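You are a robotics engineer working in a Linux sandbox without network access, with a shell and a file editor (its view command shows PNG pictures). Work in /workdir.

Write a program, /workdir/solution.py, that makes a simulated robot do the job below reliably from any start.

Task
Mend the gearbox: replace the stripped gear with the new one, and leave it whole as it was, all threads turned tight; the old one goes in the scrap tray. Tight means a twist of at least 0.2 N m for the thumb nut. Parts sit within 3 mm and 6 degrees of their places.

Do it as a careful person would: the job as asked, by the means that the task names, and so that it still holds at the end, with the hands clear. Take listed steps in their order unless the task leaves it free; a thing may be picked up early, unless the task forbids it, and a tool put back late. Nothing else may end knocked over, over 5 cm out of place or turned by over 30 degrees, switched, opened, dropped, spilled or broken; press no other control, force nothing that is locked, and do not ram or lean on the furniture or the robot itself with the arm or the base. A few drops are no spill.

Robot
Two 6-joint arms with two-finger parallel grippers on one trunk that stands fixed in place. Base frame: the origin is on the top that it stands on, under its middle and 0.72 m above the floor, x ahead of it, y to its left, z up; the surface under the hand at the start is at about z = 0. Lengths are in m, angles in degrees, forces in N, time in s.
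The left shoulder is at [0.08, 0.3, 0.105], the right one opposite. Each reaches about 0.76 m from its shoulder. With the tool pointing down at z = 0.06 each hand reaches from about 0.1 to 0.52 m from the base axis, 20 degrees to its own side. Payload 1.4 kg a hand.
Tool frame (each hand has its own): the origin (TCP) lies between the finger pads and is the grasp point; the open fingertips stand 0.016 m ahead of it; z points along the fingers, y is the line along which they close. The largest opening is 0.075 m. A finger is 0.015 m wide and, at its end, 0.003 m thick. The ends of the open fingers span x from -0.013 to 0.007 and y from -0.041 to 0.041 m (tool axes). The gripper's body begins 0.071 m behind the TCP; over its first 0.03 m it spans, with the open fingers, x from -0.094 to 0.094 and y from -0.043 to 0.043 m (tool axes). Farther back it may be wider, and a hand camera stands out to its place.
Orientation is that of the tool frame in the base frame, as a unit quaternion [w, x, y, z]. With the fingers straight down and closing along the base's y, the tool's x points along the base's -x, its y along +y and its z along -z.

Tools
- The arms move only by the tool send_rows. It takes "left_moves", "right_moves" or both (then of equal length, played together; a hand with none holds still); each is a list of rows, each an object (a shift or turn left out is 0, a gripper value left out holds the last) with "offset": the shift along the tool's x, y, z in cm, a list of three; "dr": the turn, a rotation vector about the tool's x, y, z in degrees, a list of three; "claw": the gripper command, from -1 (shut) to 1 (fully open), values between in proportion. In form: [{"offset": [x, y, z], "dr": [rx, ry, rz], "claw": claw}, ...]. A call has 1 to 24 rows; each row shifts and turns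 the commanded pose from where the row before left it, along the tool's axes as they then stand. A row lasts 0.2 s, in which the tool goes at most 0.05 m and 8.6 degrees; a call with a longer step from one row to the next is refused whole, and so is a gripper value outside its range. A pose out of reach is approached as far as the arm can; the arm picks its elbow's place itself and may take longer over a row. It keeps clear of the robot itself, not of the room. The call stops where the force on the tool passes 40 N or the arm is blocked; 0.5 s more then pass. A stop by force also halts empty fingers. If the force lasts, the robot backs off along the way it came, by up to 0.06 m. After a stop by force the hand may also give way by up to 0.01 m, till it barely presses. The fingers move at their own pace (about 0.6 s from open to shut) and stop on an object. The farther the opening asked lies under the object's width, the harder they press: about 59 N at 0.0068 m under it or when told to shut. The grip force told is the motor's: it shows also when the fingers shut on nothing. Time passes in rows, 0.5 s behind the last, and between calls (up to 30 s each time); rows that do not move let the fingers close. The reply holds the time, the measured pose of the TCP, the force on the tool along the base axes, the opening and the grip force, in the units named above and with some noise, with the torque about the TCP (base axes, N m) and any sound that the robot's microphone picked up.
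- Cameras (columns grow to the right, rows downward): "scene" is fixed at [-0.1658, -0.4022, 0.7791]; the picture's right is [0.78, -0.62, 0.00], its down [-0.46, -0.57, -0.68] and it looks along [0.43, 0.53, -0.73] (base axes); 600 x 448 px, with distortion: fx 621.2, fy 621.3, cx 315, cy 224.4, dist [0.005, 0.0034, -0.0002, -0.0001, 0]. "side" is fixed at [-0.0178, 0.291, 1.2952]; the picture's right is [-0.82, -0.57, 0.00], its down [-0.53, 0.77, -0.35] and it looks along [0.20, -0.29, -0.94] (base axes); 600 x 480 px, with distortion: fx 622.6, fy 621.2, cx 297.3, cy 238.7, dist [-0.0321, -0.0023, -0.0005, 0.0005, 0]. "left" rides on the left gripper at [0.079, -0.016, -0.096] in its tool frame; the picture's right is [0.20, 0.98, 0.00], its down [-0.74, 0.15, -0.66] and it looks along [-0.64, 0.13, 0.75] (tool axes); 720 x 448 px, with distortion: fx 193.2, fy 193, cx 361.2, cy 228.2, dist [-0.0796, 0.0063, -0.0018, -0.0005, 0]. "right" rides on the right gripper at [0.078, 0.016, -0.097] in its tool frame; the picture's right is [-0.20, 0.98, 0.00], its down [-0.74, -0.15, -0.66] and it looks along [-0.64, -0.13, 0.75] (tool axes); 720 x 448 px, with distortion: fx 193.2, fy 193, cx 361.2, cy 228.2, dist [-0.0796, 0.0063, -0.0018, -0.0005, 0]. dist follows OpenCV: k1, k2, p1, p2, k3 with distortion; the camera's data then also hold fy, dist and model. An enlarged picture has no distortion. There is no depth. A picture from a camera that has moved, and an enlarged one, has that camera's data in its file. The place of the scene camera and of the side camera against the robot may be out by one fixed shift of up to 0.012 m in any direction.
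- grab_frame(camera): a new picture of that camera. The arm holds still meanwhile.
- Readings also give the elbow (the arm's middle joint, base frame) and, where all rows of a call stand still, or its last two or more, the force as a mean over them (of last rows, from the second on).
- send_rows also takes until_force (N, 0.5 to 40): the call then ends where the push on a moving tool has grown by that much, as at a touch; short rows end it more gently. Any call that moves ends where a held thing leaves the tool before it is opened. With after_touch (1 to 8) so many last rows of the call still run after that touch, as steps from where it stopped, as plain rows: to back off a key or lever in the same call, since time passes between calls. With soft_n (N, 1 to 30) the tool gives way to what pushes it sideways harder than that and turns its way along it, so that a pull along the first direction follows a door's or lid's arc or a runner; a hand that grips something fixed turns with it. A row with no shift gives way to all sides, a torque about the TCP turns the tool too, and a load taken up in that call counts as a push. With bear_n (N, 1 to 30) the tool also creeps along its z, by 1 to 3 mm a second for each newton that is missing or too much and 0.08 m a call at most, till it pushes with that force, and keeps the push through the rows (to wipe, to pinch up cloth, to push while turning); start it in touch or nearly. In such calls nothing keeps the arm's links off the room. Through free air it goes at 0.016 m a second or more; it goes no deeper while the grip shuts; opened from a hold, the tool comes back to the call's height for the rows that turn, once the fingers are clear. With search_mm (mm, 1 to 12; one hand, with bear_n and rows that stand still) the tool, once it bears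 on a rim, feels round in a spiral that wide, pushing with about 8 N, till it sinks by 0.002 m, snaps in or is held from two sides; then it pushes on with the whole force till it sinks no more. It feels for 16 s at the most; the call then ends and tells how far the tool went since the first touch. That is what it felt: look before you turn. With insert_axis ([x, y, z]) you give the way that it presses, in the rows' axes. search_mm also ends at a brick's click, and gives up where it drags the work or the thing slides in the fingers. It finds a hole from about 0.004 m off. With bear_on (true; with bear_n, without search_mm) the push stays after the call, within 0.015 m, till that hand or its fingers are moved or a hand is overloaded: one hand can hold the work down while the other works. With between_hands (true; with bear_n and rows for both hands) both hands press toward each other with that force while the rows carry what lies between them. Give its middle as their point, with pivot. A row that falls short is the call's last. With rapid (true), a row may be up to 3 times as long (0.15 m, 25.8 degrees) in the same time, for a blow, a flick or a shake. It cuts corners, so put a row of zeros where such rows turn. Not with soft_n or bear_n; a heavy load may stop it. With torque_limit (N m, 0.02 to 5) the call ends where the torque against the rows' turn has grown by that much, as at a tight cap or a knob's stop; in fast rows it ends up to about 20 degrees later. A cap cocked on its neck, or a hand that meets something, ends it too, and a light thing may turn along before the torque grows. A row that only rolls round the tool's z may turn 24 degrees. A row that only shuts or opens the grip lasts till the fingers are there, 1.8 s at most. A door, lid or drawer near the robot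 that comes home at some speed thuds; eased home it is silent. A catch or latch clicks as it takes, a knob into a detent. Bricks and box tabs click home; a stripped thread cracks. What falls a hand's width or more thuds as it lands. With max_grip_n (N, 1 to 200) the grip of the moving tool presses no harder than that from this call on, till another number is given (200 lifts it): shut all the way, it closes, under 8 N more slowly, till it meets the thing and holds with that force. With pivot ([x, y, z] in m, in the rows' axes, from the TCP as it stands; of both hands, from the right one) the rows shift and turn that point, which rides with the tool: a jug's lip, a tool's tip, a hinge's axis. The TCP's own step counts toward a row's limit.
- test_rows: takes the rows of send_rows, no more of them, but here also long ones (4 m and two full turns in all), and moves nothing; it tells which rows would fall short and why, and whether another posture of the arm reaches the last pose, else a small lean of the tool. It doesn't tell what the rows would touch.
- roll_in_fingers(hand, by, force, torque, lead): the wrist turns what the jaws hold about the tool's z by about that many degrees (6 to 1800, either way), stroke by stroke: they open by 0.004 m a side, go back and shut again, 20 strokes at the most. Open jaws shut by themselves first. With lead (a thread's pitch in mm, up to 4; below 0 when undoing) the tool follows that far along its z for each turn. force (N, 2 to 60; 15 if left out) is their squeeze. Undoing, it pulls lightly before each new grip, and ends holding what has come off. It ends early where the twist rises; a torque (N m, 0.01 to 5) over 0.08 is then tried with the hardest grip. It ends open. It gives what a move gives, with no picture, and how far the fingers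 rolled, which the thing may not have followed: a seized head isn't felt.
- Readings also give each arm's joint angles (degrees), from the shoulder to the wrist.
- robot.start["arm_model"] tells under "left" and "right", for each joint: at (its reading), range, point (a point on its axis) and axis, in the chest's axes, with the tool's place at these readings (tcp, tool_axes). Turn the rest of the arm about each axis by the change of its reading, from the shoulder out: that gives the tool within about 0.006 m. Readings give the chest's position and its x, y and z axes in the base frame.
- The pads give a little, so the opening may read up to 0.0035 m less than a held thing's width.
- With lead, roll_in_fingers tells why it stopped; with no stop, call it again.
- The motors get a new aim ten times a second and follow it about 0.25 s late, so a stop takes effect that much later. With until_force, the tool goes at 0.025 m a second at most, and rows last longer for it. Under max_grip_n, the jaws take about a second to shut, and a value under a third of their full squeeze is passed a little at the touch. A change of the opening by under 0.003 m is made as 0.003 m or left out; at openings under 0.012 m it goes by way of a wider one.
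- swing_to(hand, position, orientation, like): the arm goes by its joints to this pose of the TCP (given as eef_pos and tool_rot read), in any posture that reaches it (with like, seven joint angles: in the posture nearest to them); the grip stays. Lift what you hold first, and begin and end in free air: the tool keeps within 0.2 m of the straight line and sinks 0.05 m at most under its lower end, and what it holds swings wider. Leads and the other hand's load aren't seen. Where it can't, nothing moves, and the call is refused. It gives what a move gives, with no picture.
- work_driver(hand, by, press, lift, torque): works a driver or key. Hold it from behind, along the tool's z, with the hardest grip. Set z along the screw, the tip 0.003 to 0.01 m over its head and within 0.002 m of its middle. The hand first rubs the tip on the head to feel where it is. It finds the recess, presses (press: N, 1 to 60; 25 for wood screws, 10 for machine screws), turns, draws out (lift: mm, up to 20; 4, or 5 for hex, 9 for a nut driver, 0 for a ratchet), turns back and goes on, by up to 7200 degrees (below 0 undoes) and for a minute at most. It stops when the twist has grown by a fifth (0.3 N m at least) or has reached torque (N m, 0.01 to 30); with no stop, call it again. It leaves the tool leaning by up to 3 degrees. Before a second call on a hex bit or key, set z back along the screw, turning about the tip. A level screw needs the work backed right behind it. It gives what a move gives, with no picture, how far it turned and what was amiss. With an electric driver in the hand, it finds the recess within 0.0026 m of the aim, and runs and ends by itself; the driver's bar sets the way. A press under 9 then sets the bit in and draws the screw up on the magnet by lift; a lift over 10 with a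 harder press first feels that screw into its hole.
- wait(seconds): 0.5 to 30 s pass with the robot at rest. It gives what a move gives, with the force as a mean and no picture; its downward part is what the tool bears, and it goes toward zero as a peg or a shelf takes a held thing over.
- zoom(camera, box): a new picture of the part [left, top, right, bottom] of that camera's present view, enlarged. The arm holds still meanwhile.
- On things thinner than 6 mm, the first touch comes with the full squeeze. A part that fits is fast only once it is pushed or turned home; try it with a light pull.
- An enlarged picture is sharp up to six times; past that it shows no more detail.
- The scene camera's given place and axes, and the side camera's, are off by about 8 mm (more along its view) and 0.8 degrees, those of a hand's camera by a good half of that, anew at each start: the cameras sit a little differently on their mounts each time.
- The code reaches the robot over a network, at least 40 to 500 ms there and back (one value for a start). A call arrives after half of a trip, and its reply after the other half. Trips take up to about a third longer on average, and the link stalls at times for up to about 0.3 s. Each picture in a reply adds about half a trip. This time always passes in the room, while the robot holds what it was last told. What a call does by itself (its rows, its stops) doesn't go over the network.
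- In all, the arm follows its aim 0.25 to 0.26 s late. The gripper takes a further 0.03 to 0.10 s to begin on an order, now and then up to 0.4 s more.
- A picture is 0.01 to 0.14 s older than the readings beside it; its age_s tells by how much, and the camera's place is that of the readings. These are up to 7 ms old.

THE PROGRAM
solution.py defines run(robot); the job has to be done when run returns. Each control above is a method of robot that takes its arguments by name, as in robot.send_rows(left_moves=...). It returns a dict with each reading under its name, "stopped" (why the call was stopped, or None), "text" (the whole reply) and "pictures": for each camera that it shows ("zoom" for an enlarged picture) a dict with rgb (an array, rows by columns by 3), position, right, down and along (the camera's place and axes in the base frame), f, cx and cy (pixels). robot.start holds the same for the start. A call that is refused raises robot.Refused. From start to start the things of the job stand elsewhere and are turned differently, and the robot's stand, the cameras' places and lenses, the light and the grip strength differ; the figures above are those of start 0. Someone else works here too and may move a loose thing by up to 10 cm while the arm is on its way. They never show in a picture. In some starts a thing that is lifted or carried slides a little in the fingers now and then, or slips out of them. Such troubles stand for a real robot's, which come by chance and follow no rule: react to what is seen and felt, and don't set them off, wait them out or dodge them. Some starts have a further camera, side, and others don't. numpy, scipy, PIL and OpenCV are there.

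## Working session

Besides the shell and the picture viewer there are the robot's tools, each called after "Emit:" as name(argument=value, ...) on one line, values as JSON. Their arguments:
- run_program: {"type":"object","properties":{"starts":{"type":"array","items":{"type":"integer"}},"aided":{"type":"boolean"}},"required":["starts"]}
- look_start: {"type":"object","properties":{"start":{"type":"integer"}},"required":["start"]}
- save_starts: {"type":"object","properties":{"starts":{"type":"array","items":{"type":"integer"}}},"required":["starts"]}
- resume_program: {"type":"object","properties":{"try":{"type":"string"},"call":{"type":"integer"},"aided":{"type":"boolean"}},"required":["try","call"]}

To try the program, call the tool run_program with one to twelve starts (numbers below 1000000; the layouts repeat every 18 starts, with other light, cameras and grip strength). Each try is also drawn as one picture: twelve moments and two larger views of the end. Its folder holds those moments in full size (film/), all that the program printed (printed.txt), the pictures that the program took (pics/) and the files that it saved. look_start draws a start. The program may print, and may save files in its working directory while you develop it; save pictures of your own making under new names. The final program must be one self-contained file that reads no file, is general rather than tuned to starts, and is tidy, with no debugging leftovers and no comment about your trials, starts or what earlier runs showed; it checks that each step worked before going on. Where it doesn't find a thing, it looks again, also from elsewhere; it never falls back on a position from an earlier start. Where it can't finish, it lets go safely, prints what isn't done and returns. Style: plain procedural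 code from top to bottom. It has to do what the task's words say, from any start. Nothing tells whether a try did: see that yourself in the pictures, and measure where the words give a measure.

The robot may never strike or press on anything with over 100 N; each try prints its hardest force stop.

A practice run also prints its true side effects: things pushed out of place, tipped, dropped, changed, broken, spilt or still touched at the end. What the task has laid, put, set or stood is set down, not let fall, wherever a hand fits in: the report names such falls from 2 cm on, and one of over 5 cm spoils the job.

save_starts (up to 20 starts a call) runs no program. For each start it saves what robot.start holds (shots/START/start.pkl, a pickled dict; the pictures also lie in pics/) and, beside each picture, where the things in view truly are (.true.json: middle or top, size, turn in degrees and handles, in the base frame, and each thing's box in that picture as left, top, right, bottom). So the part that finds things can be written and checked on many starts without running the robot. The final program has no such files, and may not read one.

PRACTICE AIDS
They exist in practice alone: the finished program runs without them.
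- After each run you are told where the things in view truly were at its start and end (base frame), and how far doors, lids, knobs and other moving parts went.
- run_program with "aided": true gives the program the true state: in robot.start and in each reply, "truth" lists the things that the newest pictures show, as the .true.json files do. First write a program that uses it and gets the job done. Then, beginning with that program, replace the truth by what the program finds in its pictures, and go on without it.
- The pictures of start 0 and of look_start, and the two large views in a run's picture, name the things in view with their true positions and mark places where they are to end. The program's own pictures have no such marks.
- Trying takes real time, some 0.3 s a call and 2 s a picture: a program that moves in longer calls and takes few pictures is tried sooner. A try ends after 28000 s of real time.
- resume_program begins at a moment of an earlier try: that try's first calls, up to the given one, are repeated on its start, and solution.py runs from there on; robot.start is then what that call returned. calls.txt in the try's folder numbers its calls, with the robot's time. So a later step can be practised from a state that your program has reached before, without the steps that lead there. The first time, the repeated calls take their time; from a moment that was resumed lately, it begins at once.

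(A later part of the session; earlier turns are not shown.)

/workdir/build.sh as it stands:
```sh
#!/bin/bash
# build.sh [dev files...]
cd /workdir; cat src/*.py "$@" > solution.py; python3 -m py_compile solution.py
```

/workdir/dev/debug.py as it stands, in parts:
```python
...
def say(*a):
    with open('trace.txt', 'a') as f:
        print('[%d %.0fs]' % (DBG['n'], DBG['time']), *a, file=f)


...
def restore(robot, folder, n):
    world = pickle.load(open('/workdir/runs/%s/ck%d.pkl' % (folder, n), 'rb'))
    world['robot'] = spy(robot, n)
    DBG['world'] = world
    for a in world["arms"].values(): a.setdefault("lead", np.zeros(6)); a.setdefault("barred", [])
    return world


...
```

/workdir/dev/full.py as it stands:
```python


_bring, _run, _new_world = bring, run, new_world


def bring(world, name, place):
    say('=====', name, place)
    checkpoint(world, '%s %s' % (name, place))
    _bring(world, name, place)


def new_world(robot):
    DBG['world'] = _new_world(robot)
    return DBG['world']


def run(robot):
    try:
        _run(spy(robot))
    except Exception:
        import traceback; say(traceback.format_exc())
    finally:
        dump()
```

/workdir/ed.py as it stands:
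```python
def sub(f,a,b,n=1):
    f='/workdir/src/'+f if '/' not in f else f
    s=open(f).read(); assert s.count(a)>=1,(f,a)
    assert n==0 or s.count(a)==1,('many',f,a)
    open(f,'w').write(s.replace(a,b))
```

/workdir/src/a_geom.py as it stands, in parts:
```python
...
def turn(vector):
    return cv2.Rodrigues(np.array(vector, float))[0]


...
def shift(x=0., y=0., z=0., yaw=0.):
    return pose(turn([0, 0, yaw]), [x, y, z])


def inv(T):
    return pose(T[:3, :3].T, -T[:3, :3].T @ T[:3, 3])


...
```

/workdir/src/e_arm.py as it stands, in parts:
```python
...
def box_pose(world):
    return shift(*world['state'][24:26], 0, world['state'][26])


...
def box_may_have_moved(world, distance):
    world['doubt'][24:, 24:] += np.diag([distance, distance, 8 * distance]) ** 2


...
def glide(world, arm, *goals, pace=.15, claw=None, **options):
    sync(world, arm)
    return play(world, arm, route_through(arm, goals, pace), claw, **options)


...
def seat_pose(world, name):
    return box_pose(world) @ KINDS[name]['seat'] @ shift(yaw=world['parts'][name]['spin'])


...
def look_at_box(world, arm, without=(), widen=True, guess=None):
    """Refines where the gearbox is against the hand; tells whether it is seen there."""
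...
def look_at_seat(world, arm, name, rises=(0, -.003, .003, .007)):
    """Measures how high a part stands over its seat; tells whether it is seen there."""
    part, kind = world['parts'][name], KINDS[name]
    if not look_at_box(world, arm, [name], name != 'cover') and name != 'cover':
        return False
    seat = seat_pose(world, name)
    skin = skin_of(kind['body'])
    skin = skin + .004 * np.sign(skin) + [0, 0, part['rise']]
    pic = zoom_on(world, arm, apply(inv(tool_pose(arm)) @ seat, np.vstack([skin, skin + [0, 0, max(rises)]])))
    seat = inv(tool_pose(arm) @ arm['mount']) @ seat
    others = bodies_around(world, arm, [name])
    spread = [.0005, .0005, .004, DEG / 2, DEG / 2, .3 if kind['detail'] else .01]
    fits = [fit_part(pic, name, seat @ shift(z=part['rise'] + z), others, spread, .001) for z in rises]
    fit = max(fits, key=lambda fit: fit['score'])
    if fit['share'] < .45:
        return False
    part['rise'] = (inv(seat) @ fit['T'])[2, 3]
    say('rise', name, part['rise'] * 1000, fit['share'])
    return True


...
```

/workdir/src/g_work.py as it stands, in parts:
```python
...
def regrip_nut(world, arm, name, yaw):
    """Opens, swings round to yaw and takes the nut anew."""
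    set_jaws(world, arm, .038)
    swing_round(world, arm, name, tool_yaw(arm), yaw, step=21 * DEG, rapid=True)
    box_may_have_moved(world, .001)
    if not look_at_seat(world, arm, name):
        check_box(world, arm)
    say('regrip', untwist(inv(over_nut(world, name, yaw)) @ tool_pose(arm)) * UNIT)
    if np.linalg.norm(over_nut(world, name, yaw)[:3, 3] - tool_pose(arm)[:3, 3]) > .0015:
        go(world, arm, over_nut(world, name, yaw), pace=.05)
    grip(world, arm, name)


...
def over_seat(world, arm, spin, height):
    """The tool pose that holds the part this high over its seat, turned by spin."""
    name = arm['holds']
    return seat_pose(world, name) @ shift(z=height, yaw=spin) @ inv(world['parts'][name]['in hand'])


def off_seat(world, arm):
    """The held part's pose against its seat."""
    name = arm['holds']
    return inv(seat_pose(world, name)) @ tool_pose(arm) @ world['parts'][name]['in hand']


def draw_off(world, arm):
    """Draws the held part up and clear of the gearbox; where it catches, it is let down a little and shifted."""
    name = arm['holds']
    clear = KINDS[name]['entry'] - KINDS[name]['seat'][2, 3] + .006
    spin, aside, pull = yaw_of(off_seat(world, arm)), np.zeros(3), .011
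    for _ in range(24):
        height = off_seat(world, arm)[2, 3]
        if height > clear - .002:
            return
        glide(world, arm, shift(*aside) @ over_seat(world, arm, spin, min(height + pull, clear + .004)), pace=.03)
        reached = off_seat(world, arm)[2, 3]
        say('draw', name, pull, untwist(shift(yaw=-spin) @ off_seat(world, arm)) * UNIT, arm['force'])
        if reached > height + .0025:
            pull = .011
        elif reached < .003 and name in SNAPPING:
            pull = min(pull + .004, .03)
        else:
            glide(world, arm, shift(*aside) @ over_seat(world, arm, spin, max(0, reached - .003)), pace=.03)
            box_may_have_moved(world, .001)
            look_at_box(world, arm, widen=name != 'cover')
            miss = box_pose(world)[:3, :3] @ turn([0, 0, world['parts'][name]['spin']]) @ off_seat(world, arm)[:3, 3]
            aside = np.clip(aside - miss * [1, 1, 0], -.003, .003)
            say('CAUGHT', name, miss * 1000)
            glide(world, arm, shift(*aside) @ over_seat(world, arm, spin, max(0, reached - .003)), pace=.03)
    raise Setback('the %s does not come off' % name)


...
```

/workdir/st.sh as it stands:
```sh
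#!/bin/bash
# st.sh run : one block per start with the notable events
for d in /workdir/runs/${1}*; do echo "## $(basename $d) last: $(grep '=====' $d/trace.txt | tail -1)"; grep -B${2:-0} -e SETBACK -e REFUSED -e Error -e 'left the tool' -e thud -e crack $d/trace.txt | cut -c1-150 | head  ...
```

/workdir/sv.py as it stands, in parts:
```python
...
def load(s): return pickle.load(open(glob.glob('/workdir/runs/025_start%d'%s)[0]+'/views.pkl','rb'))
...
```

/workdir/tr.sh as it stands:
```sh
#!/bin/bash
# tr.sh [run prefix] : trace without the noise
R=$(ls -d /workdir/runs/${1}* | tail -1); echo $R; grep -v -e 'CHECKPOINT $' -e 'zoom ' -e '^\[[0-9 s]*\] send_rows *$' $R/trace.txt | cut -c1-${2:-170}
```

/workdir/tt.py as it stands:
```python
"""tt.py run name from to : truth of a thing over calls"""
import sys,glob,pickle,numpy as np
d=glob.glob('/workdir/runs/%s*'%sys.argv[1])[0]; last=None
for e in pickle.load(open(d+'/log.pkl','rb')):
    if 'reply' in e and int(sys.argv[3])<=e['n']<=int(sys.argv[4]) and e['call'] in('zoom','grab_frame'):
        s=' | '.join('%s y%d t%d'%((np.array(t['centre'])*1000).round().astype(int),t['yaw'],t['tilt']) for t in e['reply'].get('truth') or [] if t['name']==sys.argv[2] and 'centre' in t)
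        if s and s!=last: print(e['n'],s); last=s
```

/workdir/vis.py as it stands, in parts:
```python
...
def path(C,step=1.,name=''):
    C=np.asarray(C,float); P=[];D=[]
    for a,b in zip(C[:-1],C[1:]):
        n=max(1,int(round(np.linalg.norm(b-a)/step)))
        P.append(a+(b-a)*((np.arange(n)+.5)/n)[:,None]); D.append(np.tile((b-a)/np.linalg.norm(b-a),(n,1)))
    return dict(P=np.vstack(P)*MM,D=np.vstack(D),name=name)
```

```bash
cd /workdir; python3 - <<'E'
import sys; sys.path.insert(0,'/workdir')
from ed import sub
sub('g_work.py','''            glide(world, arm, shift(*aside) @ over_seat(world, arm, spin, max(0, reached - .003)), pace=.03)
            box_may_have_moved(world, .001)
            look_at_box(world, arm, widen=name != 'cover')
            miss = box_pose(world)[:3, :3] @ turn([0, 0, world['parts'][name]['spin']]) @ off_seat(world, arm)[:3, 3]
            aside = np.clip(aside - miss * [1, 1, 0], -.003, .003)
            say('CAUGHT', name, miss * 1000)
            glide(world, arm, shift(*aside) @ over_seat(world, arm, spin, max(0, reached - .003)), pace=.03)
''','''            box_may_have_moved(world, .001)
            look_at_box(world, arm, widen=name != 'cover')
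            miss = seat_pose(world, name)[:3, :2] @ off_seat(world, arm)[:2, 3]
            aside = .5 * aside - .001 * miss / np.linalg.norm(miss)
            say('CAUGHT', name, miss * 1000)
            glide(world, arm, shift(*aside) @ over_seat(world, arm, spin, max(0, reached - .006)), pace=.03)
''')
sub('e_arm.py','''    if fit['share'] < .45:
        return False
    part['rise'] =''','''    if fit['share'] < .45 or (inv(seat) @ fit['T'])[2, 3] < -.0025:
        return False
    part['rise'] =''')
E
./build.sh dev/debug.py dev/full.py; grep -h 'rise nut' runs/032*/trace.txt | awk '{print $(NF-1)}' | sort -g | awk '{a[NR]=$1} END{print a[1],a[2],a[3],a[10],a[30],a[50], NR}'
```

```text
-4.057477721872177 -3.995253257336656 -3.9690227495332993 -3.7552681314458325 -3.519980373694831 -0.4187799852797408 389
```

Emit:
run_program(starts=[86,87,88,89,90,91,92,93], aided=true)

```text
start 86: the program ran to its end; ended at 196 s after 81 calls; force stops 0; side effects: none; picture: runs/036_start86/film.png
truly, at the start (base frame, m): gearbox base middle [0.375, -0.167, 0.038], turned -104.0 degrees; output gear middle [0.36, -0.226, 0.054], turned -104.0 degrees; gear middle [0.233, -0.08, 0.016], turned 77.0 degrees; blue gear middle [0.381, -0.143, 0.04], turned -104.0 degrees; pillar middle [0.402, -0.059, 0.035], turned -104.0 degrees; pillar middle [0.347, -0.276, 0.035], turned -104.0 degrees; gearbox cover middle [0.375, -0.167, 0.063], turned -104.0 degrees; thumb nut middle [0.402, -0.059, 0.07], turned -104.0 degrees; thumb nut middle [0.347, -0.276, 0.07], turned -104.0 degrees; winch motor middle [0.391, -0.102, 0.082], turned -104.0 degrees; spool middle [0.36, -0.226, 0.088], turned -104.0 degrees; stripped gear middle [0.37, -0.184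, 0.03], turned -104.0 degrees; scrap tray top [0.324, 0.26, 0.004], turned -87.0 degrees; scrap tray middle [0.324, 0.26, 0.015], turned -87.0 degrees; leaflet middle [0.599, -0.03, 0.133], turned -93.0 degrees
truly, at the end (base frame, m): gearbox base middle [0.375, -0.167, 0.038], turned -104.0 degrees; output gear middle [0.36, -0.225, 0.054], turned -104.0 degrees; gear middle [0.233, -0.08, 0.016], turned 77.0 degrees; blue gear middle [0.381, -0.143, 0.04], turned -104.0 degrees; pillar middle [0.402, -0.059, 0.035], turned -104.0 degrees; pillar middle [0.347, -0.276, 0.035], turned -104.0 degrees; gearbox cover middle [0.375, -0.167, 0.063], turned -104.0 degrees; shaft collar middle [0.36, -0.226, 0.068], turned -104.0 degrees; thumb nut middle [0.402, -0.059, 0.07], turned -104.0 degrees; thumb nut middle [0.347, -0.276, 0.07], turned -104.0 degrees; winch motor middle [0.391, -0.102, 0.082], turned -104.0 degrees; spool middle [0.251, -0.208, 0.013], turned 40.0 degrees; stripped gear middle [0.37, -0.184, 0.03], turned -104.0 degrees; scrap tray top [0.324, 0.26, 0.004], turned -87.0 degrees; scrap tray middle [0.324, 0.26, 0.015], turned -87.0 degrees
Stopped: no hand can take the motor to a free place. Not done: motor to the table, collar to the table, nut by the motor to the table, nut by the spool to the table, cover to the table, spacer to the table, blue gear to the table, stripped gear to the tray, new gear to the box, blue gear to the box, spacer to the box, cover to the box, nut by the motor to the box, nut by the spool to the box, collar to the box, motor to the box, spool to the box.

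start 87: the program ran to its end; ended at 836 s after 437 calls; force stops 3, the hardest at 41 N; side effects: winch worn is still touched; picture: runs/036_start87/film.png
truly, at the start (base frame, m): gearbox base middle [0.303, 0.208, 0.038], turned -50.0 degrees; output gear middle [0.342, 0.162, 0.054], turned -50.0 degrees; gear middle [0.297, -0.03, 0.016], turned 21.0 degrees; blue gear middle [0.287, 0.227, 0.04], turned -50.0 degrees; pillar middle [0.23, 0.293, 0.035], turned -50.0 degrees; pillar middle [0.375, 0.123, 0.035], turned -50.0 degrees; gearbox cover middle [0.303, 0.208, 0.063], turned -50.0 degrees; shaft collar middle [0.342, 0.162, 0.068], turned -50.0 degrees; thumb nut middle [0.23, 0.293, 0.07], turned -50.0 degrees; thumb nut middle [0.375, 0.123, 0.07], turned -50.0 degrees; winch motor middle [0.259, 0.259, 0.082], turned -50.0 degrees; spool middle [0.342, 0.162, 0.088], turned -50.0 degrees; stripped gear middle [0.314, 0.195, 0.03], turned -50.0 degrees; scrap tray top [0.274, 0.56, 0.004], turned -87.0 degrees; leaflet middle [0.556, 0.152, 0.133], turned -94.0 degrees; scrap tray middle [0.274, 0.56, 0.015], turned -87.0 degrees
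truly, at the end (base frame, m): gearbox base middle [0.214, 0.176, 0.038], turned -55.0 degrees; output gear middle [0.249, 0.127, 0.054], turned -55.0 degrees; spacer middle [0.2, 0.196, 0.019], turned -56.0 degrees; gear middle [0.297, -0.03, 0.016], turned 21.0 degrees; blue gear middle [0.171, 0.234, 0.03], turned -119.0 degrees; spacer middle [0.174, 0.123, 0.009], turned -58.0 degrees; pillar middle [0.278, 0.085, 0.035], turned -55.0 degrees; gearbox cover middle [0.16, 0.06, 0.007], turned -73.0 degrees; shaft collar middle [0.238, 0.052, 0.005], turned 32.0 degrees; thumb nut middle [0.237, 0.392, 0.007], turned 132.0 degrees; thumb nut middle [0.359, 0.28, 0.007], turned 82.0 degrees; winch motor middle [0.347, 0.371, 0.048], turned 2.0 degrees; spool middle [0.197, 0.093, 0.013], turned -33.0 degrees; stripped gear middle [0.207, 0.406, 0.149], turned -59.0 degrees; scrap tray middle [0.274, 0.56, 0.015], turned -87.0 degrees; leaflet middle [0.556, 0.152, 0.133], turned -94.0 degrees
Stopped: something is under the spacer. Not done: spacer to the table, blue gear to the table, stripped gear to the tray, new gear to the box, blue gear to the box, spacer to the box, cover to the box, nut by the motor to the box, nut by the spool to the box, collar to the box, motor to the box, spool to the box.
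While letting go: something is under the spacer

start 88: the program ran to its end; ended at 1456 s after 920 calls; force stops 0; side effects: none; picture: runs/036_start88/film.png
truly, at the start (base frame, m): gearbox base middle [0.259, 0.069, 0.038], turned -55.0 degrees; output gear middle [0.294, 0.02, 0.054], turned -55.0 degrees; gear middle [0.378, -0.297, 0.016], turned -47.0 degrees; blue gear middle [0.245, 0.089, 0.04], turned -55.0 degrees; pillar middle [0.195, 0.161, 0.035], turned -55.0 degrees; pillar middle [0.324, -0.023, 0.035], turned -55.0 degrees; gearbox cover middle [0.259, 0.069, 0.063], turned -55.0 degrees; thumb nut middle [0.195, 0.161, 0.07], turned -55.0 degrees; thumb nut middle [0.324, -0.023, 0.07], turned -55.0 degrees; winch motor middle [0.221, 0.124, 0.082], turned -55.0 degrees; spool middle [0.294, 0.02, 0.088], turned -55.0 degrees; stripped gear middle [0.27, 0.054, 0.03], turned -55.0 degrees; scrap tray top [0.324, 0.36, 0.004], turned -87.0 degrees; scrap tray middle [0.324, 0.36, 0.015], turned -87.0 degrees; leaflet middle [0.548, 0.081, 0.133], turned -93.0 degrees
truly, at the end (base frame, m): gearbox base middle [0.258, 0.066, 0.038], turned -53.0 degrees; output gear middle [0.294, 0.018, 0.054], turned -48.0 degrees; gear middle [0.269, 0.052, 0.03], turned -99.0 degrees; blue gear middle [0.243, 0.085, 0.04], turned -53.0 degrees; spacer middle [0.269, 0.052, 0.05], turned -81.0 degrees; pillar middle [0.19, 0.155, 0.035], turned -53.0 degrees; pillar middle [0.326, -0.023, 0.035], turned -53.0 degrees; gearbox cover middle [0.258, 0.066, 0.063], turned -53.0 degrees; shaft collar middle [0.294, 0.018, 0.068], turned -53.0 degrees; thumb nut middle [0.19, 0.155, 0.07], turned -134.0 degrees; thumb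 nut middle [0.326, -0.023, 0.07], turned -150.0 degrees; winch motor middle [0.217, 0.119, 0.082], turned -53.0 degrees; spool middle [0.294, 0.018, 0.088], turned -48.0 degrees; stripped gear middle [0.322, 0.362, 0.02], turned 145.0 degrees; scrap tray top [0.324, 0.36, 0.004], turned -87.0 degrees; scrap tray middle [0.324, 0.36, 0.015], turned -87.0 degrees
The gearbox is mended, and the stripped gear lies in the scrap tray.

start 89: the program ran to its end; ended at 829 s after 537 calls; force stops 3, the hardest at 40 N; side effects: winch worn is still touched; picture: runs/036_start89/film.png
truly, at the start (base frame, m): gearbox base middle [0.313, 0.288, 0.038], turned -128.0 degrees; output gear middle [0.276, 0.24, 0.054], turned -128.0 degrees; gear middle [0.253, -0.063, 0.016], turned -104.0 degrees; blue gear middle [0.328, 0.307, 0.04], turned -128.0 degrees; pillar middle [0.244, 0.199, 0.035], turned -128.0 degrees; gearbox cover middle [0.313, 0.288, 0.063], turned -128.0 degrees; thumb nut middle [0.381, 0.376, 0.07], turned -128.0 degrees; thumb nut middle [0.244, 0.199, 0.07], turned -128.0 degrees; winch motor middle [0.354, 0.341, 0.082], turned -128.0 degrees; spool middle [0.276, 0.24, 0.088], turned -128.0 degrees; stripped gear middle [0.302, 0.273, 0.03], turned -128.0 degrees; scrap tray top [0.274, 0.51, 0.004], turned -87.0 degrees; leaflet middle [0.559, 0.081, 0.133], turned -93.0 degrees; scrap tray middle [0.274, 0.51, 0.015], turned -87.0 degrees
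truly, at the end (base frame, m): gearbox base middle [0.311, 0.289, 0.038], turned -127.0 degrees; output gear middle [0.274, 0.241, 0.054], turned -128.0 degrees; spacer middle [0.325, 0.308, 0.019], turned -127.0 degrees; gear middle [0.253, -0.063, 0.016], turned -104.0 degrees; blue gear middle [0.351, 0.342, 0.03], turned 55.0 degrees; spacer middle [0.24, 0.334, 0.005], turned 14.0 degrees; pillar middle [0.379, 0.378, 0.035], turned -130.0 degrees; pillar middle [0.243, 0.2, 0.035], turned -127.0 degrees; gearbox cover middle [0.229, 0.051, 0.007], turned -150.0 degrees; shaft collar middle [0.134, 0.101, 0.005], turned -31.0 degrees; thumb nut middle [0.382, 0.466, 0.007], turned 82.0 degrees; thumb nut middle [0.229, 0.135, 0.007], turned 92.0 degrees; winch motor middle [0.122, 0.472, 0.048], turned 60.0 degrees; spool middle [0.235, 0.37, 0.013], turned 30.0 degrees; stripped gear middle [0.189, 0.409, 0.146], turned -62.0 degrees; scrap tray top [0.274, 0.51, 0.004], turned -87.0 degrees
Stopped: something is under the spacer. Not done: spacer to the table, blue gear to the table, stripped gear to the tray, new gear to the box, blue gear to the box, spacer to the box, cover to the box, nut by the motor to the box, nut by the spool to the box, collar to the box, motor to the box, spool to the box.
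While letting go: something is under the spacer

start 90: the program ran to its end; ended at 1831 s after 1030 calls; force stops 0; side effects: none; picture: runs/036_start90/film.png
truly, at the start (base frame, m): gearbox base middle [0.399, -0.011, 0.038], turned -88.0 degrees; output gear middle [0.401, -0.071, 0.054], turned -88.0 degrees; gear middle [0.239, -0.177, 0.016], turned -100.0 degrees; blue gear middle [0.398, 0.014, 0.04], turned -88.0 degrees; pillar middle [0.395, 0.101, 0.035], turned -88.0 degrees; pillar middle [0.402, -0.123, 0.035], turned -88.0 degrees; gearbox cover middle [0.399, -0.011, 0.063], turned -88.0 degrees; shaft collar middle [0.401, -0.071, 0.068], turned -88.0 degrees; thumb nut middle [0.395, 0.101, 0.07], turned -88.0 degrees; thumb nut middle [0.402, -0.123, 0.07], turned -88.0 degrees; winch motor middle [0.396, 0.056, 0.082], turned -88.0 degrees; spool middle [0.401, -0.071, 0.088], turned -88.0 degrees; stripped gear middle [0.399, -0.029, 0.03], turned -88.0 degrees; scrap tray top [0.239, 0.153, 0.004], turned 137.0 degrees; scrap tray middle [0.239, 0.153, 0.015], turned 137.0 degrees; leaflet middle [0.587, -0.15, 0.133], turned -95.0 degrees
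truly, at the end (base frame, m): gearbox base middle [0.401, -0.01, 0.038], turned -89.0 degrees; output gear middle [0.402, -0.07, 0.054], turned -87.0 degrees; gear middle [0.401, -0.027, 0.03], turned 142.0 degrees; blue gear middle [0.4, 0.015, 0.04], turned -99.0 degrees; pillar middle [0.399, 0.102, 0.035], turned -89.0 degrees; pillar middle [0.403, -0.122, 0.035], turned -89.0 degrees; gearbox cover middle [0.401, -0.01, 0.063], turned -89.0 degrees; shaft collar middle [0.401, -0.07, 0.068], turned -88.0 degrees; thumb nut middle [0.399, 0.102, 0.07], turned -104.0 degrees; thumb nut middle [0.403, -0.122, 0.07], turned 66.0 degrees; winch motor middle [0.4, 0.057, 0.082], turned -89.0 degrees; spool middle [0.402, -0.07, 0.088], turned -88.0 degrees; stripped gear middle [0.238, 0.149, 0.02], turned 67.0 degrees; scrap tray top [0.239, 0.153, 0.004], turned 137.0 degrees; scrap tray middle [0.239, 0.153, 0.015], turned 137.0 degrees
The gearbox is mended, and the stripped gear lies in the scrap tray.

start 91: the program ran to its end; ended at 1498 s after 930 calls; force stops 0; side effects: none; picture: runs/036_start91/film.png
truly, at the start (base frame, m): gearbox base middle [0.235, 0.218, 0.038], turned -129.0 degrees; output gear middle [0.197, 0.171, 0.054], turned -129.0 degrees; gear middle [0.325, -0.007, 0.016], turned -3.0 degrees; blue gear middle [0.25, 0.238, 0.04], turned -129.0 degrees; pillar middle [0.305, 0.306, 0.035], turned -129.0 degrees; pillar middle [0.165, 0.131, 0.035], turned -129.0 degrees; gearbox cover middle [0.235, 0.218, 0.063], turned -129.0 degrees; thumb nut middle [0.305, 0.306, 0.07], turned -129.0 degrees; thumb nut middle [0.165, 0.131, 0.07], turned -129.0 degrees; winch motor middle [0.277, 0.271,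 0.082], turned -129.0 degrees; spool middle [0.197, 0.171, 0.088], turned -129.0 degrees; stripped gear middle [0.224, 0.204, 0.03], turned -129.0 degrees; scrap tray top [0.274, 0.51, 0.004], turned -87.0 degrees; leaflet middle [0.52, 0.267, 0.133], turned -84.0 degrees; scrap tray middle [0.274, 0.51, 0.015], turned -87.0 degrees
truly, at the end (base frame, m): gearbox base middle [0.235, 0.218, 0.038], turned -128.0 degrees; output gear middle [0.197, 0.171, 0.054], turned -128.0 degrees; gear middle [0.223, 0.205, 0.03], turned -130.0 degrees; blue gear middle [0.25, 0.238, 0.04], turned -128.0 degrees; pillar middle [0.304, 0.306, 0.035], turned -128.0 degrees; pillar middle [0.165, 0.13, 0.035], turned -128.0 degrees; gearbox cover middle [0.234, 0.218, 0.063], turned -128.0 degrees; thumb nut middle [0.304, 0.306, 0.07], turned 148.0 degrees; thumb nut middle [0.165, 0.13, 0.07], turned -14.0 degrees; winch motor middle [0.276, 0.271, 0.082], turned -129.0 degrees; spool middle [0.197, 0.171, 0.088], turned -129.0 degrees; stripped gear middle [0.273, 0.507, 0.02], turned 97.0 degrees; scrap tray top [0.274, 0.51, 0.004], turned -87.0 degrees; scrap tray middle [0.274, 0.51, 0.015], turned -87.0 degrees; leaflet middle [0.52, 0.267, 0.133], turned -84.0 degrees
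The gearbox is mended, and the stripped gear lies in the scrap tray.

start 92: the program ran to its end; ended at 1722 s after 960 calls; force stops 0; side effects: none; picture: runs/036_start92/film.png
truly, at the start (base frame, m): gearbox base middle [0.183, 0.05, 0.038], turned -92.0 degrees; output gear middle [0.181, -0.01, 0.054], turned -92.0 degrees; gear middle [0.385, -0.149, 0.016], turned -153.0 degrees; blue gear middle [0.184, 0.075, 0.04], turned -92.0 degrees; pillar middle [0.188, 0.162, 0.035], turned -92.0 degrees; pillar middle [0.179, -0.061, 0.035], turned -92.0 degrees; gearbox cover middle [0.183, 0.05, 0.063], turned -92.0 degrees; thumb nut middle [0.188, 0.162, 0.07], turned -92.0 degrees; thumb nut middle [0.179, -0.062, 0.07], turned -92.0 degrees; winch motor middle [0.186, 0.117, 0.082], turned -92.0 degrees; spool middle [0.181, -0.01, 0.088], turned -92.0 degrees; stripped gear middle [0.182, 0.033, 0.03], turned -92.0 degrees; scrap tray top [0.379, 0.045, 0.004], turned -138.0 degrees; scrap tray middle [0.379, 0.045, 0.015], turned -138.0 degrees; leaflet middle [0.6, -0.103, 0.133], turned -95.0 degrees
truly, at the end (base frame, m): gearbox base middle [0.19, 0.05, 0.038], turned -91.0 degrees; output gear middle [0.189, -0.01, 0.054], turned -91.0 degrees; spacer middle [0.19, 0.075, 0.019], turned -91.0 degrees; gear middle [0.189, 0.033, 0.03], turned 115.0 degrees; blue gear middle [0.19, 0.075, 0.04], turned -91.0 degrees; spacer middle [0.189, 0.033, 0.05], turned -91.0 degrees; pillar middle [0.191, 0.163, 0.035], turned -91.0 degrees; pillar middle [0.187, -0.062, 0.035], turned -91.0 degrees; gearbox cover middle [0.19, 0.051, 0.063], turned -91.0 degrees; thumb nut middle [0.191, 0.162, 0.07], turned 86.0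 degrees; thumb nut middle [0.188, -0.061, 0.07], turned 105.0 degrees; winch motor middle [0.191, 0.118, 0.082], turned -92.0 degrees; spool middle [0.189, -0.01, 0.088], turned -91.0 degrees; stripped gear middle [0.378, 0.047, 0.02], turned 93.0 degrees; scrap tray top [0.379, 0.045, 0.004], turned -138.0 degrees; scrap tray middle [0.379, 0.045, 0.015], turned -138.0 degrees
The gearbox is mended, and the stripped gear lies in the scrap tray.

start 93: the program ran to its end; ended at 1652 s after 952 calls; force stops 0; side effects: none; picture: runs/036_start93/film.png
truly, at the start (base frame, m): gearbox base middle [0.248, -0.05, 0.038], turned -108.0 degrees; output gear middle [0.229, -0.108, 0.054], turned -108.0 degrees; gear middle [0.331, -0.246, 0.016], turned 177.0 degrees; blue gear middle [0.256, -0.027, 0.04], turned -108.0 degrees; pillar middle [0.284, 0.056, 0.035], turned -108.0 degrees; pillar middle [0.213, -0.157, 0.035], turned -108.0 degrees; gearbox cover middle [0.248, -0.05, 0.063], turned -108.0 degrees; thumb nut middle [0.284, 0.056, 0.07], turned -108.0 degrees; thumb nut middle [0.213, -0.157, 0.07], turned -108.0 degrees; winch motor middle [0.27, 0.013, 0.082], turned -108.0 degrees; spool middle [0.229, -0.108, 0.088], turned -108.0 degrees; stripped gear middle [0.243, -0.067, 0.03], turned -108.0 degrees; scrap tray top [0.324, 0.26, 0.004], turned -87.0 degrees; scrap tray middle [0.324, 0.26, 0.015], turned -87.0 degrees; leaflet middle [0.574, -0.05, 0.133], turned -86.0 degrees
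truly, at the end (base frame, m): gearbox base middle [0.251, -0.05, 0.038], turned -110.0 degrees; output gear middle [0.23, -0.106, 0.054], turned -109.0 degrees; gear middle [0.244, -0.067, 0.03], turned 68.0 degrees; blue gear middle [0.259, -0.027, 0.04], turned -110.0 degrees; spacer middle [0.244, -0.067, 0.05], turned -112.0 degrees; pillar middle [0.212, -0.155, 0.035], turned -110.0 degrees; gearbox cover middle [0.251, -0.05, 0.063], turned -110.0 degrees; thumb nut middle [0.289, 0.055, 0.07], turned -166.0 degrees; thumb nut middle [0.212, -0.155, 0.07], turned -125.0 degrees; winch motor middle [0.274, 0.013, 0.082], turned -110.0 degrees; spool middle [0.23, -0.106, 0.088], turned -109.0 degrees; stripped gear middle [0.324, 0.26, 0.02], turned 116.0 degrees; scrap tray top [0.324, 0.26, 0.004], turned -87.0 degrees; scrap tray middle [0.324, 0.26, 0.015], turned -87.0 degrees
The gearbox is mended, and the stripped gear lies in the scrap tray.
```

```bash
cd /workdir; ./st.sh 036 0 10; grep -c CAUGHT runs/036*/trace.txt
```

```text
## 036_start86 last: [73 179s] ===== motor table
## 036_start87 last: [348 687s] ===== spacer table
[364 713s] SETBACK the left hand has met something
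--
[368 720s] SETBACK the left hand has met something
--
[375 730s] SETBACK something is under the spacer
--
[382 740s] SETBACK something is under the spacer
--
[390 756s] SETBACK something is under the spacer
--
## 036_start88 last: [874 1389s] ===== spool box
[484 780s] SETBACK the spacer is not where it was
## 036_start89 last: [343 596s] ===== spacer table
[118 190s] SETBACK something is under the collar
--
[358 615s] send_rows stopped in row 4 (left hand): the held thing left the tool; the commanded pose is now the measured one stopped in row 4 (left han
[358 615s] SETBACK the spacer has left the fingers
--
[416 678s] SETBACK the fingers have not closed on the spacer
--
[483 753s] SETBACK something is under the spacer
--
[490 762s] SETBACK something is under the spacer
## 036_start90 last: [980 1740s] ===== spool box
## 036_start91 last: [886 1439s] ===== spool box
## 036_start92 last: [917 1650s] ===== spool box
[686 1245s] send_rows stopped in row 4 (right hand): the held thing left the tool; the commanded pose is now the measured one stopped in row 4 (right 
[686 1245s] SETBACK the nut by the spool has left the fingers
## 036_start93 last: [904 1569s] ===== spool box
[430 791s] SETBACK the new gear is not where it was
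runs/036_start86/trace.txt:0
runs/036_start87/trace.txt:0
runs/036_start88/trace.txt:0
runs/036_start89/trace.txt:0
runs/036_start90/trace.txt:0
runs/036_start91/trace.txt:0
runs/036_start92/trace.txt:0
runs/036_start93/trace.txt:0
```

```bash
cd /workdir; ./tr.sh 036_start87 140 | awk '/===== spacer table/{f=1} f' | head -42; ./tr.sh 036_start89 140 | awk '/===== spacer table/{f=1} f' | head -60
```

```text
[348 687s] ===== spacer table
[348 687s] CHECKPOINT spacer table
[348 687s] PARK spacer left 5.4646188256145045 [192. 164.] 0.0
[349 690s] travel 15.446771691219704 [308.07 184.07 131.  ]
[351 696s]   fit look_at_box p351 share 0.74 good 898 [ 0.98 -0.06 -1.53  0.11 -0.43  0.45]
[351 696s] reach spacer 0.022 [ -2.57  -1.62 -45.19  -0.29  -0.42  -0.59]
[353 698s]   fit look_at_box p353 share 0.73 good 844 [ 2.52  0.3  -0.73  0.14 -0.4  -0.21]
[353 698s] reach spacer 0.022 [-1.49  2.55  0.75 -0.46 -0.37 -0.39]
[356 701s]   fit look_at_box p356 share 0.72 good 812 [ 1.75 -0.83 -0.42  0.03 -0.23 -0.22]
[356 701s] reach spacer 0 [-1.38  1.52  0.39 -0.4  -0.28 -0.09]
[359 705s] draw spacer 0.011 [ 0.16 -0.44  7.86 -0.18  0.32 -0.09] [-0.5  1.7 -2.9]
[360 706s] draw spacer 0.011 [ 0.65  0.19 17.35 -0.07  0.18 -0.13] [ 0.   0.8 -2.4]
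[361 708s] draw spacer 0.011 [ 0.77  0.27 26.52  0.    0.05 -0.06] [ 0.   1.  -2.4]
[362 708s]   fit look_in_hand:spacer p362 share 0.76 good 58 [-0.42  0.41 -0.24  0.33 -0.24  0.  ]
[363 709s] travel 14.519628252403185 [191.98 162.91  98.89]
[364 713s] send_rows stopped in row 12 (left hand): the force on the tool passed its limit at 40 N (the readings are from after the stops so
[364 713s] SETBACK the left hand has met something
[365 714s] swing_to  stops so far: 1, the hardest at 40 N
[366 716s] send_rows  stops so far: 1, the hardest at 40 N
[367 717s] swing_to  stops so far: 1, the hardest at 40 N
[367 717s] travel 49.88501095443667 [191.98 162.91 120.33]
[368 720s] send_rows stopped in row 5 (left hand): the force on the tool passed its limit at 40 N (the readings are from after the  stops so
[368 720s] SETBACK the left hand has met something
[369 721s] swing_to  stops so far: 2, the hardest at 40 N
[370 723s] send_rows  stops so far: 2, the hardest at 40 N
[371 724s] swing_to  stops so far: 2, the hardest at 40 N
[371 724s] travel 37.613328490170574 [191.98 162.91 112.17]
[372 726s] send_rows  stops so far: 2, the hardest at 40 N
[373 726s]   fit look_in_hand:spacer p373 share 0.31 good 24 [ 0.03 -1.94  1.24 -0.27  0.01 -0.  ]
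[373 726s]   fit look_in_hand:spacer p373 share 0.34 good 27 [ 0.13 -3.84  3.21 -4.52  1.21  0.02]
[373 726s]   fit look_in_hand:spacer p373 share 0.29 good 24 [ 2.09 -1.79 -3.18 -1.56 -2.75 -0.01]
[373 726s]   fit look_in_hand:spacer p373 share 0.32 good 25 [ 0.54 -1.41  1.91  0.94 -2.03 -0.01]
[373 726s]   fit look_in_hand:spacer p373 share 0.40 good 31 [-1.71  3.69 -3.94  2.16  4.93  0.04]
[373 726s]   fit look_in_hand:spacer p373 share 0.31 good 26 [ 1.4   0.47 -1.63  0.08  1.24  0.01]
[373 726s]   fit look_in_hand:spacer p373 share 0.30 good 24 [0.19 1.19 2.1  0.56 4.49 0.  ]
[374 728s] send_rows  stops so far: 2, the hardest at 40 N
[375 730s] send_rows stopped in row 3 (left hand): the force on the tool passed its limit at 41 N (the readings are from after the  stops so
[375 730s] down 0.003 43.79203271667237 [-0.6  0.7  6.4]
[375 730s] SETBACK something is under the spacer
[376 731s] swing_to  stops so far: 3, the hardest at 41 N
[377 733s] send_rows  stops so far: 3, the hardest at 41 N
[378 734s] swing_to  stops so far: 3, the hardest at 41 N
[343 596s] ===== spacer table
[343 596s] CHECKPOINT spacer table
[343 596s] PARK spacer left 4.837322357480648 [360. 176.] 0.0
[344 598s] travel 15.343738358278596 [311.52 270.89 131.  ]
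[346 603s]   fit look_at_box p346 share 0.74 good 906 [-0.11 -0.58  0.01  0.02 -0.26 -0.03]
[346 603s] reach spacer 0.022 [ -0.88   0.63 -42.57  -0.82   0.27   0.03]
[348 604s]   fit look_at_box p348 share 0.74 good 854 [ 0.68  0.2  -0.07  0.02 -0.15  0.06]
[348 604s] reach spacer 0.022 [ 0.67  1.15  1.81 -0.13  0.09 -0.04]
[350 606s]   fit look_at_box p350 share 0.73 good 815 [ 0.99  0.78 -0.19 -0.08 -0.14 -0.18]
[350 606s] reach spacer 0 [ 0.9   0.96  0.95 -0.17  0.12 -0.06]
[353 610s] draw spacer 0.011 [ 0.41 -0.88  6.23 -0.47 -0.35 -0.41] [-1.   0.1 -1.8]
[354 611s] draw spacer 0.011 [ 0.3   0.35 17.72  0.01 -0.12 -0.49] [ 3.1  0.7 -2. ]
[355 612s] draw spacer 0.011 [ 0.43 -0.57 26.66 -0.21 -0.27 -0.51] [-0.8  0.6 -4.5]
[356 612s]   fit look_in_hand:spacer p356 share 0.75 good 58 [ 0.61  0.71 -0.25  0.1   0.15 -0.  ]
[357 613s] travel 14.334397291759247 [360.15 176.17 129.63]
[358 615s] send_rows stopped in row 4 (left hand): the held thing left the tool; the commanded pose is now the measured one stopped in row 4
[358 615s] SETBACK the spacer has left the fingers
[362 619s] travel 66.41006119459092 [327.23 262.05 190.  ]
[364 621s]   fit look_at_box p364 share 0.74 good 845 [ 1.83 -0.81 -0.36  0.2  -0.33  0.22]
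[365 621s]   fit look_at_seat:spacer p365 share 0.27 good 21 [ 0.36 -0.31 -4.36  0.09  0.1  -0.  ]
[365 621s]   fit look_at_seat:spacer p365 share 0.19 good 22 [ 0.47  0.22 -1.28  0.1  -0.05  0.  ]
[365 621s]   fit look_at_seat:spacer p365 share 0.22 good 26 [-0.18  0.08  3.05 -0.09 -0.08  0.  ]
[365 621s]   fit look_at_seat:spacer p365 share 0.22 good 27 [-0.04 -0.01 -0.33 -0.06 -0.05 -0.  ]
[365 621s]   fit look_at_seat:spacer p365 share 0.16 good 20 [ 0.43 -0.05  3.05  0.08  0.02 -0.  ]
[366 621s]   search spacer p366 0.85 [ 496. -456.] 0
[367 621s]   fit look_at_part:spacer p367 share 0.00 good 0 [0. 0. 0. 0. 0. 0.]
[368 621s]   fit look_at_part:spacer p368 share 0.29 good 30 [12.56 36.6   3.81 -0.07  0.34 -0.  ]
[369 624s] travel 66.09259218307214 [327.23 262.05 190.  ]
[371 626s]   fit look_at_box p371 share 0.74 good 764 [0.95 1.31 0.17 0.46 0.14 0.1 ]
[372 626s]   fit look_at_seat:spacer p372 share 0.21 good 16 [ 0.12  0.13 -4.18 -0.04  0.    0.  ]
[372 626s]   fit look_at_seat:spacer p372 share 0.26 good 30 [-0.11  0.66 -4.02  0.01 -0.25 -0.  ]
[372 626s]   fit look_at_seat:spacer p372 share 0.22 good 27 [-0.11  0.24  2.56  0.07 -0.23  0.  ]
[372 626s]   fit look_at_seat:spacer p372 share 0.23 good 28 [-0.05  0.35 -0.96 -0.08 -0.1  -0.  ]
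[372 626s]   fit look_at_seat:spacer p372 share 0.19 good 23 [-0.   -0.12 -0.43  0.05 -0.14 -0.  ]
[373 626s]   search spacer p373 0.79 [100. 276.] 0
[374 626s]   fit look_at_part:spacer p374 share 0.17 good 20 [6.23 0.3  0.37 0.34 0.03 0.  ]
[375 629s] travel 66.4279781489289 [327.23 262.05 190.  ]
[377 632s]   fit look_at_box p377 share 0.78 good 891 [ 1.28  0.3  -0.13  0.06 -0.26 -0.52]
[378 632s]   fit look_at_seat:spacer p378 share 0.30 good 24 [-0.34 -0.24 -4.81  0.01 -0.04  0.  ]
[378 632s]   fit look_at_seat:spacer p378 share 0.20 good 24 [-0.89  0.1  -0.32 -0.01 -0.07  0.  ]
[378 632s]   fit look_at_seat:spacer p378 share 0.18 good 22 [-0.84 -0.07 -3.62  0.03 -0.02 -0.  ]
[378 632s]   fit look_at_seat:spacer p378 share 0.17 good 20 [ 0.26  0.01  0.02  0.07 -0.01  0.  ]
[378 632s]   fit look_at_seat:spacer p378 share 0.16 good 19 [-0.52  0.05 -3.11  0.02 -0.01 -0.  ]
[379 632s]   search spacer p379 0.91 [ 280. -444.] 0
[380 632s]   fit look_at_part:spacer p380 share 0.17 good 18 [-9.39 -3.08 -0.91 -0.09  0.08  0.  ]
[381 632s]   fit look_at_part:spacer p381 share 0.21 good 23 [21.3  25.68  2.65 -0.02  0.25 -0.  ]
[382 632s]   fit look_at_part:spacer p382 share 0.20 good 21 [28.05 15.61  2.58 -0.03  0.13  0.  ]
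[383 636s] travel 64.08302595623009 [200. 400. 180.]
[385 640s] travel 36.79132886178829 [171.42 -54.21 190.  ]
[387 644s]   fit look_at_box p387 share 0.65 good 507 [ 0.08 -0.42  0.34  0.3  -0.28  0.16]
[388 644s]   fit look_at_seat:spacer p388 share 0.38 good 15 [ 0.02 -0.14  1.35  0.04  0.01  0.  ]
[388 644s]   fit look_at_seat:spacer p388 share 0.32 good 13 [ 0.01 -0.05 -0.35 -0.03  0.03  0.  ]
[388 644s]   fit look_at_seat:spacer p388 share 0.25 good 11 [-0.    0.    0.19  0.04 -0.06  0.  ]
[388 644s]   fit look_at_seat:spacer p388 share 0.38 good 16 [-0.    0.02  1.15  0.02  0.01 -0.  ]
[388 644s]   fit look_at_seat:spacer p388 share 0.35 good 15 [-0.08  0.4   2.06 -0.07 -0.03  0.  ]
[389 644s]   search spacer p389 0.79 [ 24. 524.] 0
[390 644s]   fit look_at_part:spacer p390 share 0.40 good 43 [-12.83  -8.94  -0.21   0.51  -0.16   0.  ]
[391 644s]   fit look_at_part:spacer p391 share 0.26 good 27 [-37.55 -27.55   2.45   0.33   0.09   0.  ]
[392 644s]   fit look_at_part:spacer p392 share 0.33 good 35 [-37.43 -29.72   4.8   -0.26  -0.51  -0.  ]
[393 648s] travel 42.57112840122161 [171.42 -54.21 190.  ]
```

```bash
cd /workdir; python3 show.py 036_start87 351 362 373 380; grep -e PARK -e 'box_pose' runs/036_start87/trace.txt; python3 - <<'E'
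import pickle,numpy as np
w=pickle.load(open('/workdir/runs/036_start87/ck348.pkl','rb'))
print(w['state'][24:], w['tray'][:2,3])
for n,p in w['parts'].items(): print(n,p['where'],(p['T'][:3,3]*1000).round())
E
python3 tt.py 036_start87 'gearbox cover' 300 400;  python3 tt.py 036_start87 'gearbox base' 300 400; python3 tt.py 036_start87 'spool' 50 400
```

```text
[56 100s] PARK spool left 4.292866288315045 [228. 116.] 0.0
[80 162s] PARK motor left 4.5221752189090925 [348. 368.] 0.0
[101 192s] PARK collar left 4.440621668254623 [276.  68.] 0.0
[126 234s] PARK nut by the motor left 6.659662893864955 [240. 392.] 0.0
[220 431s] PARK nut by the spool left 9.050695323769094 [360. 272.] 0.0
[325 652s] PARK cover left 7.0333798371594 [156.  56.] 0.0
[348 687s] PARK spacer left 5.4646188256145045 [192. 164.] 0.0
[ 0.29480819  0.19628783 -0.7998073 ] [0.276 0.548]
spool table [225. 114.   0.]
motor table [345. 368.   0.]
collar table [272.  69.   4.]
nut by the motor table [238. 391.   0.]
nut by the spool table [357. 275.  -1.]
cover table [156.  56.   2.]
spacer box [250.   0.   0.]
blue gear box [250.   0.   0.]
stripped gear box [250.   0.   0.]
new gear table [284. -36.   0.]
307 [295 200  63] y-44 t0
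315 [296 200  63] y-44 t0
339 [297 198 110] y-44 t0
342 [160  60  22] y-73 t1
348 [161  61   7] y-73 t0
373 [160  60   7] y-73 t0
307 [295 200  38] y-44 t0
315 [296 200  38] y-44 t0
373 [214 176  38] y-55 t0
50 [342 162  88] y-50 t0
70 [342 162 117] y-50 t0
73 [233 115  30] y-39 t1
80 [232 115  13] y-39 t0
373 [196  94  13] y-32 t0
380 [197  93  13] y-33 t0
```

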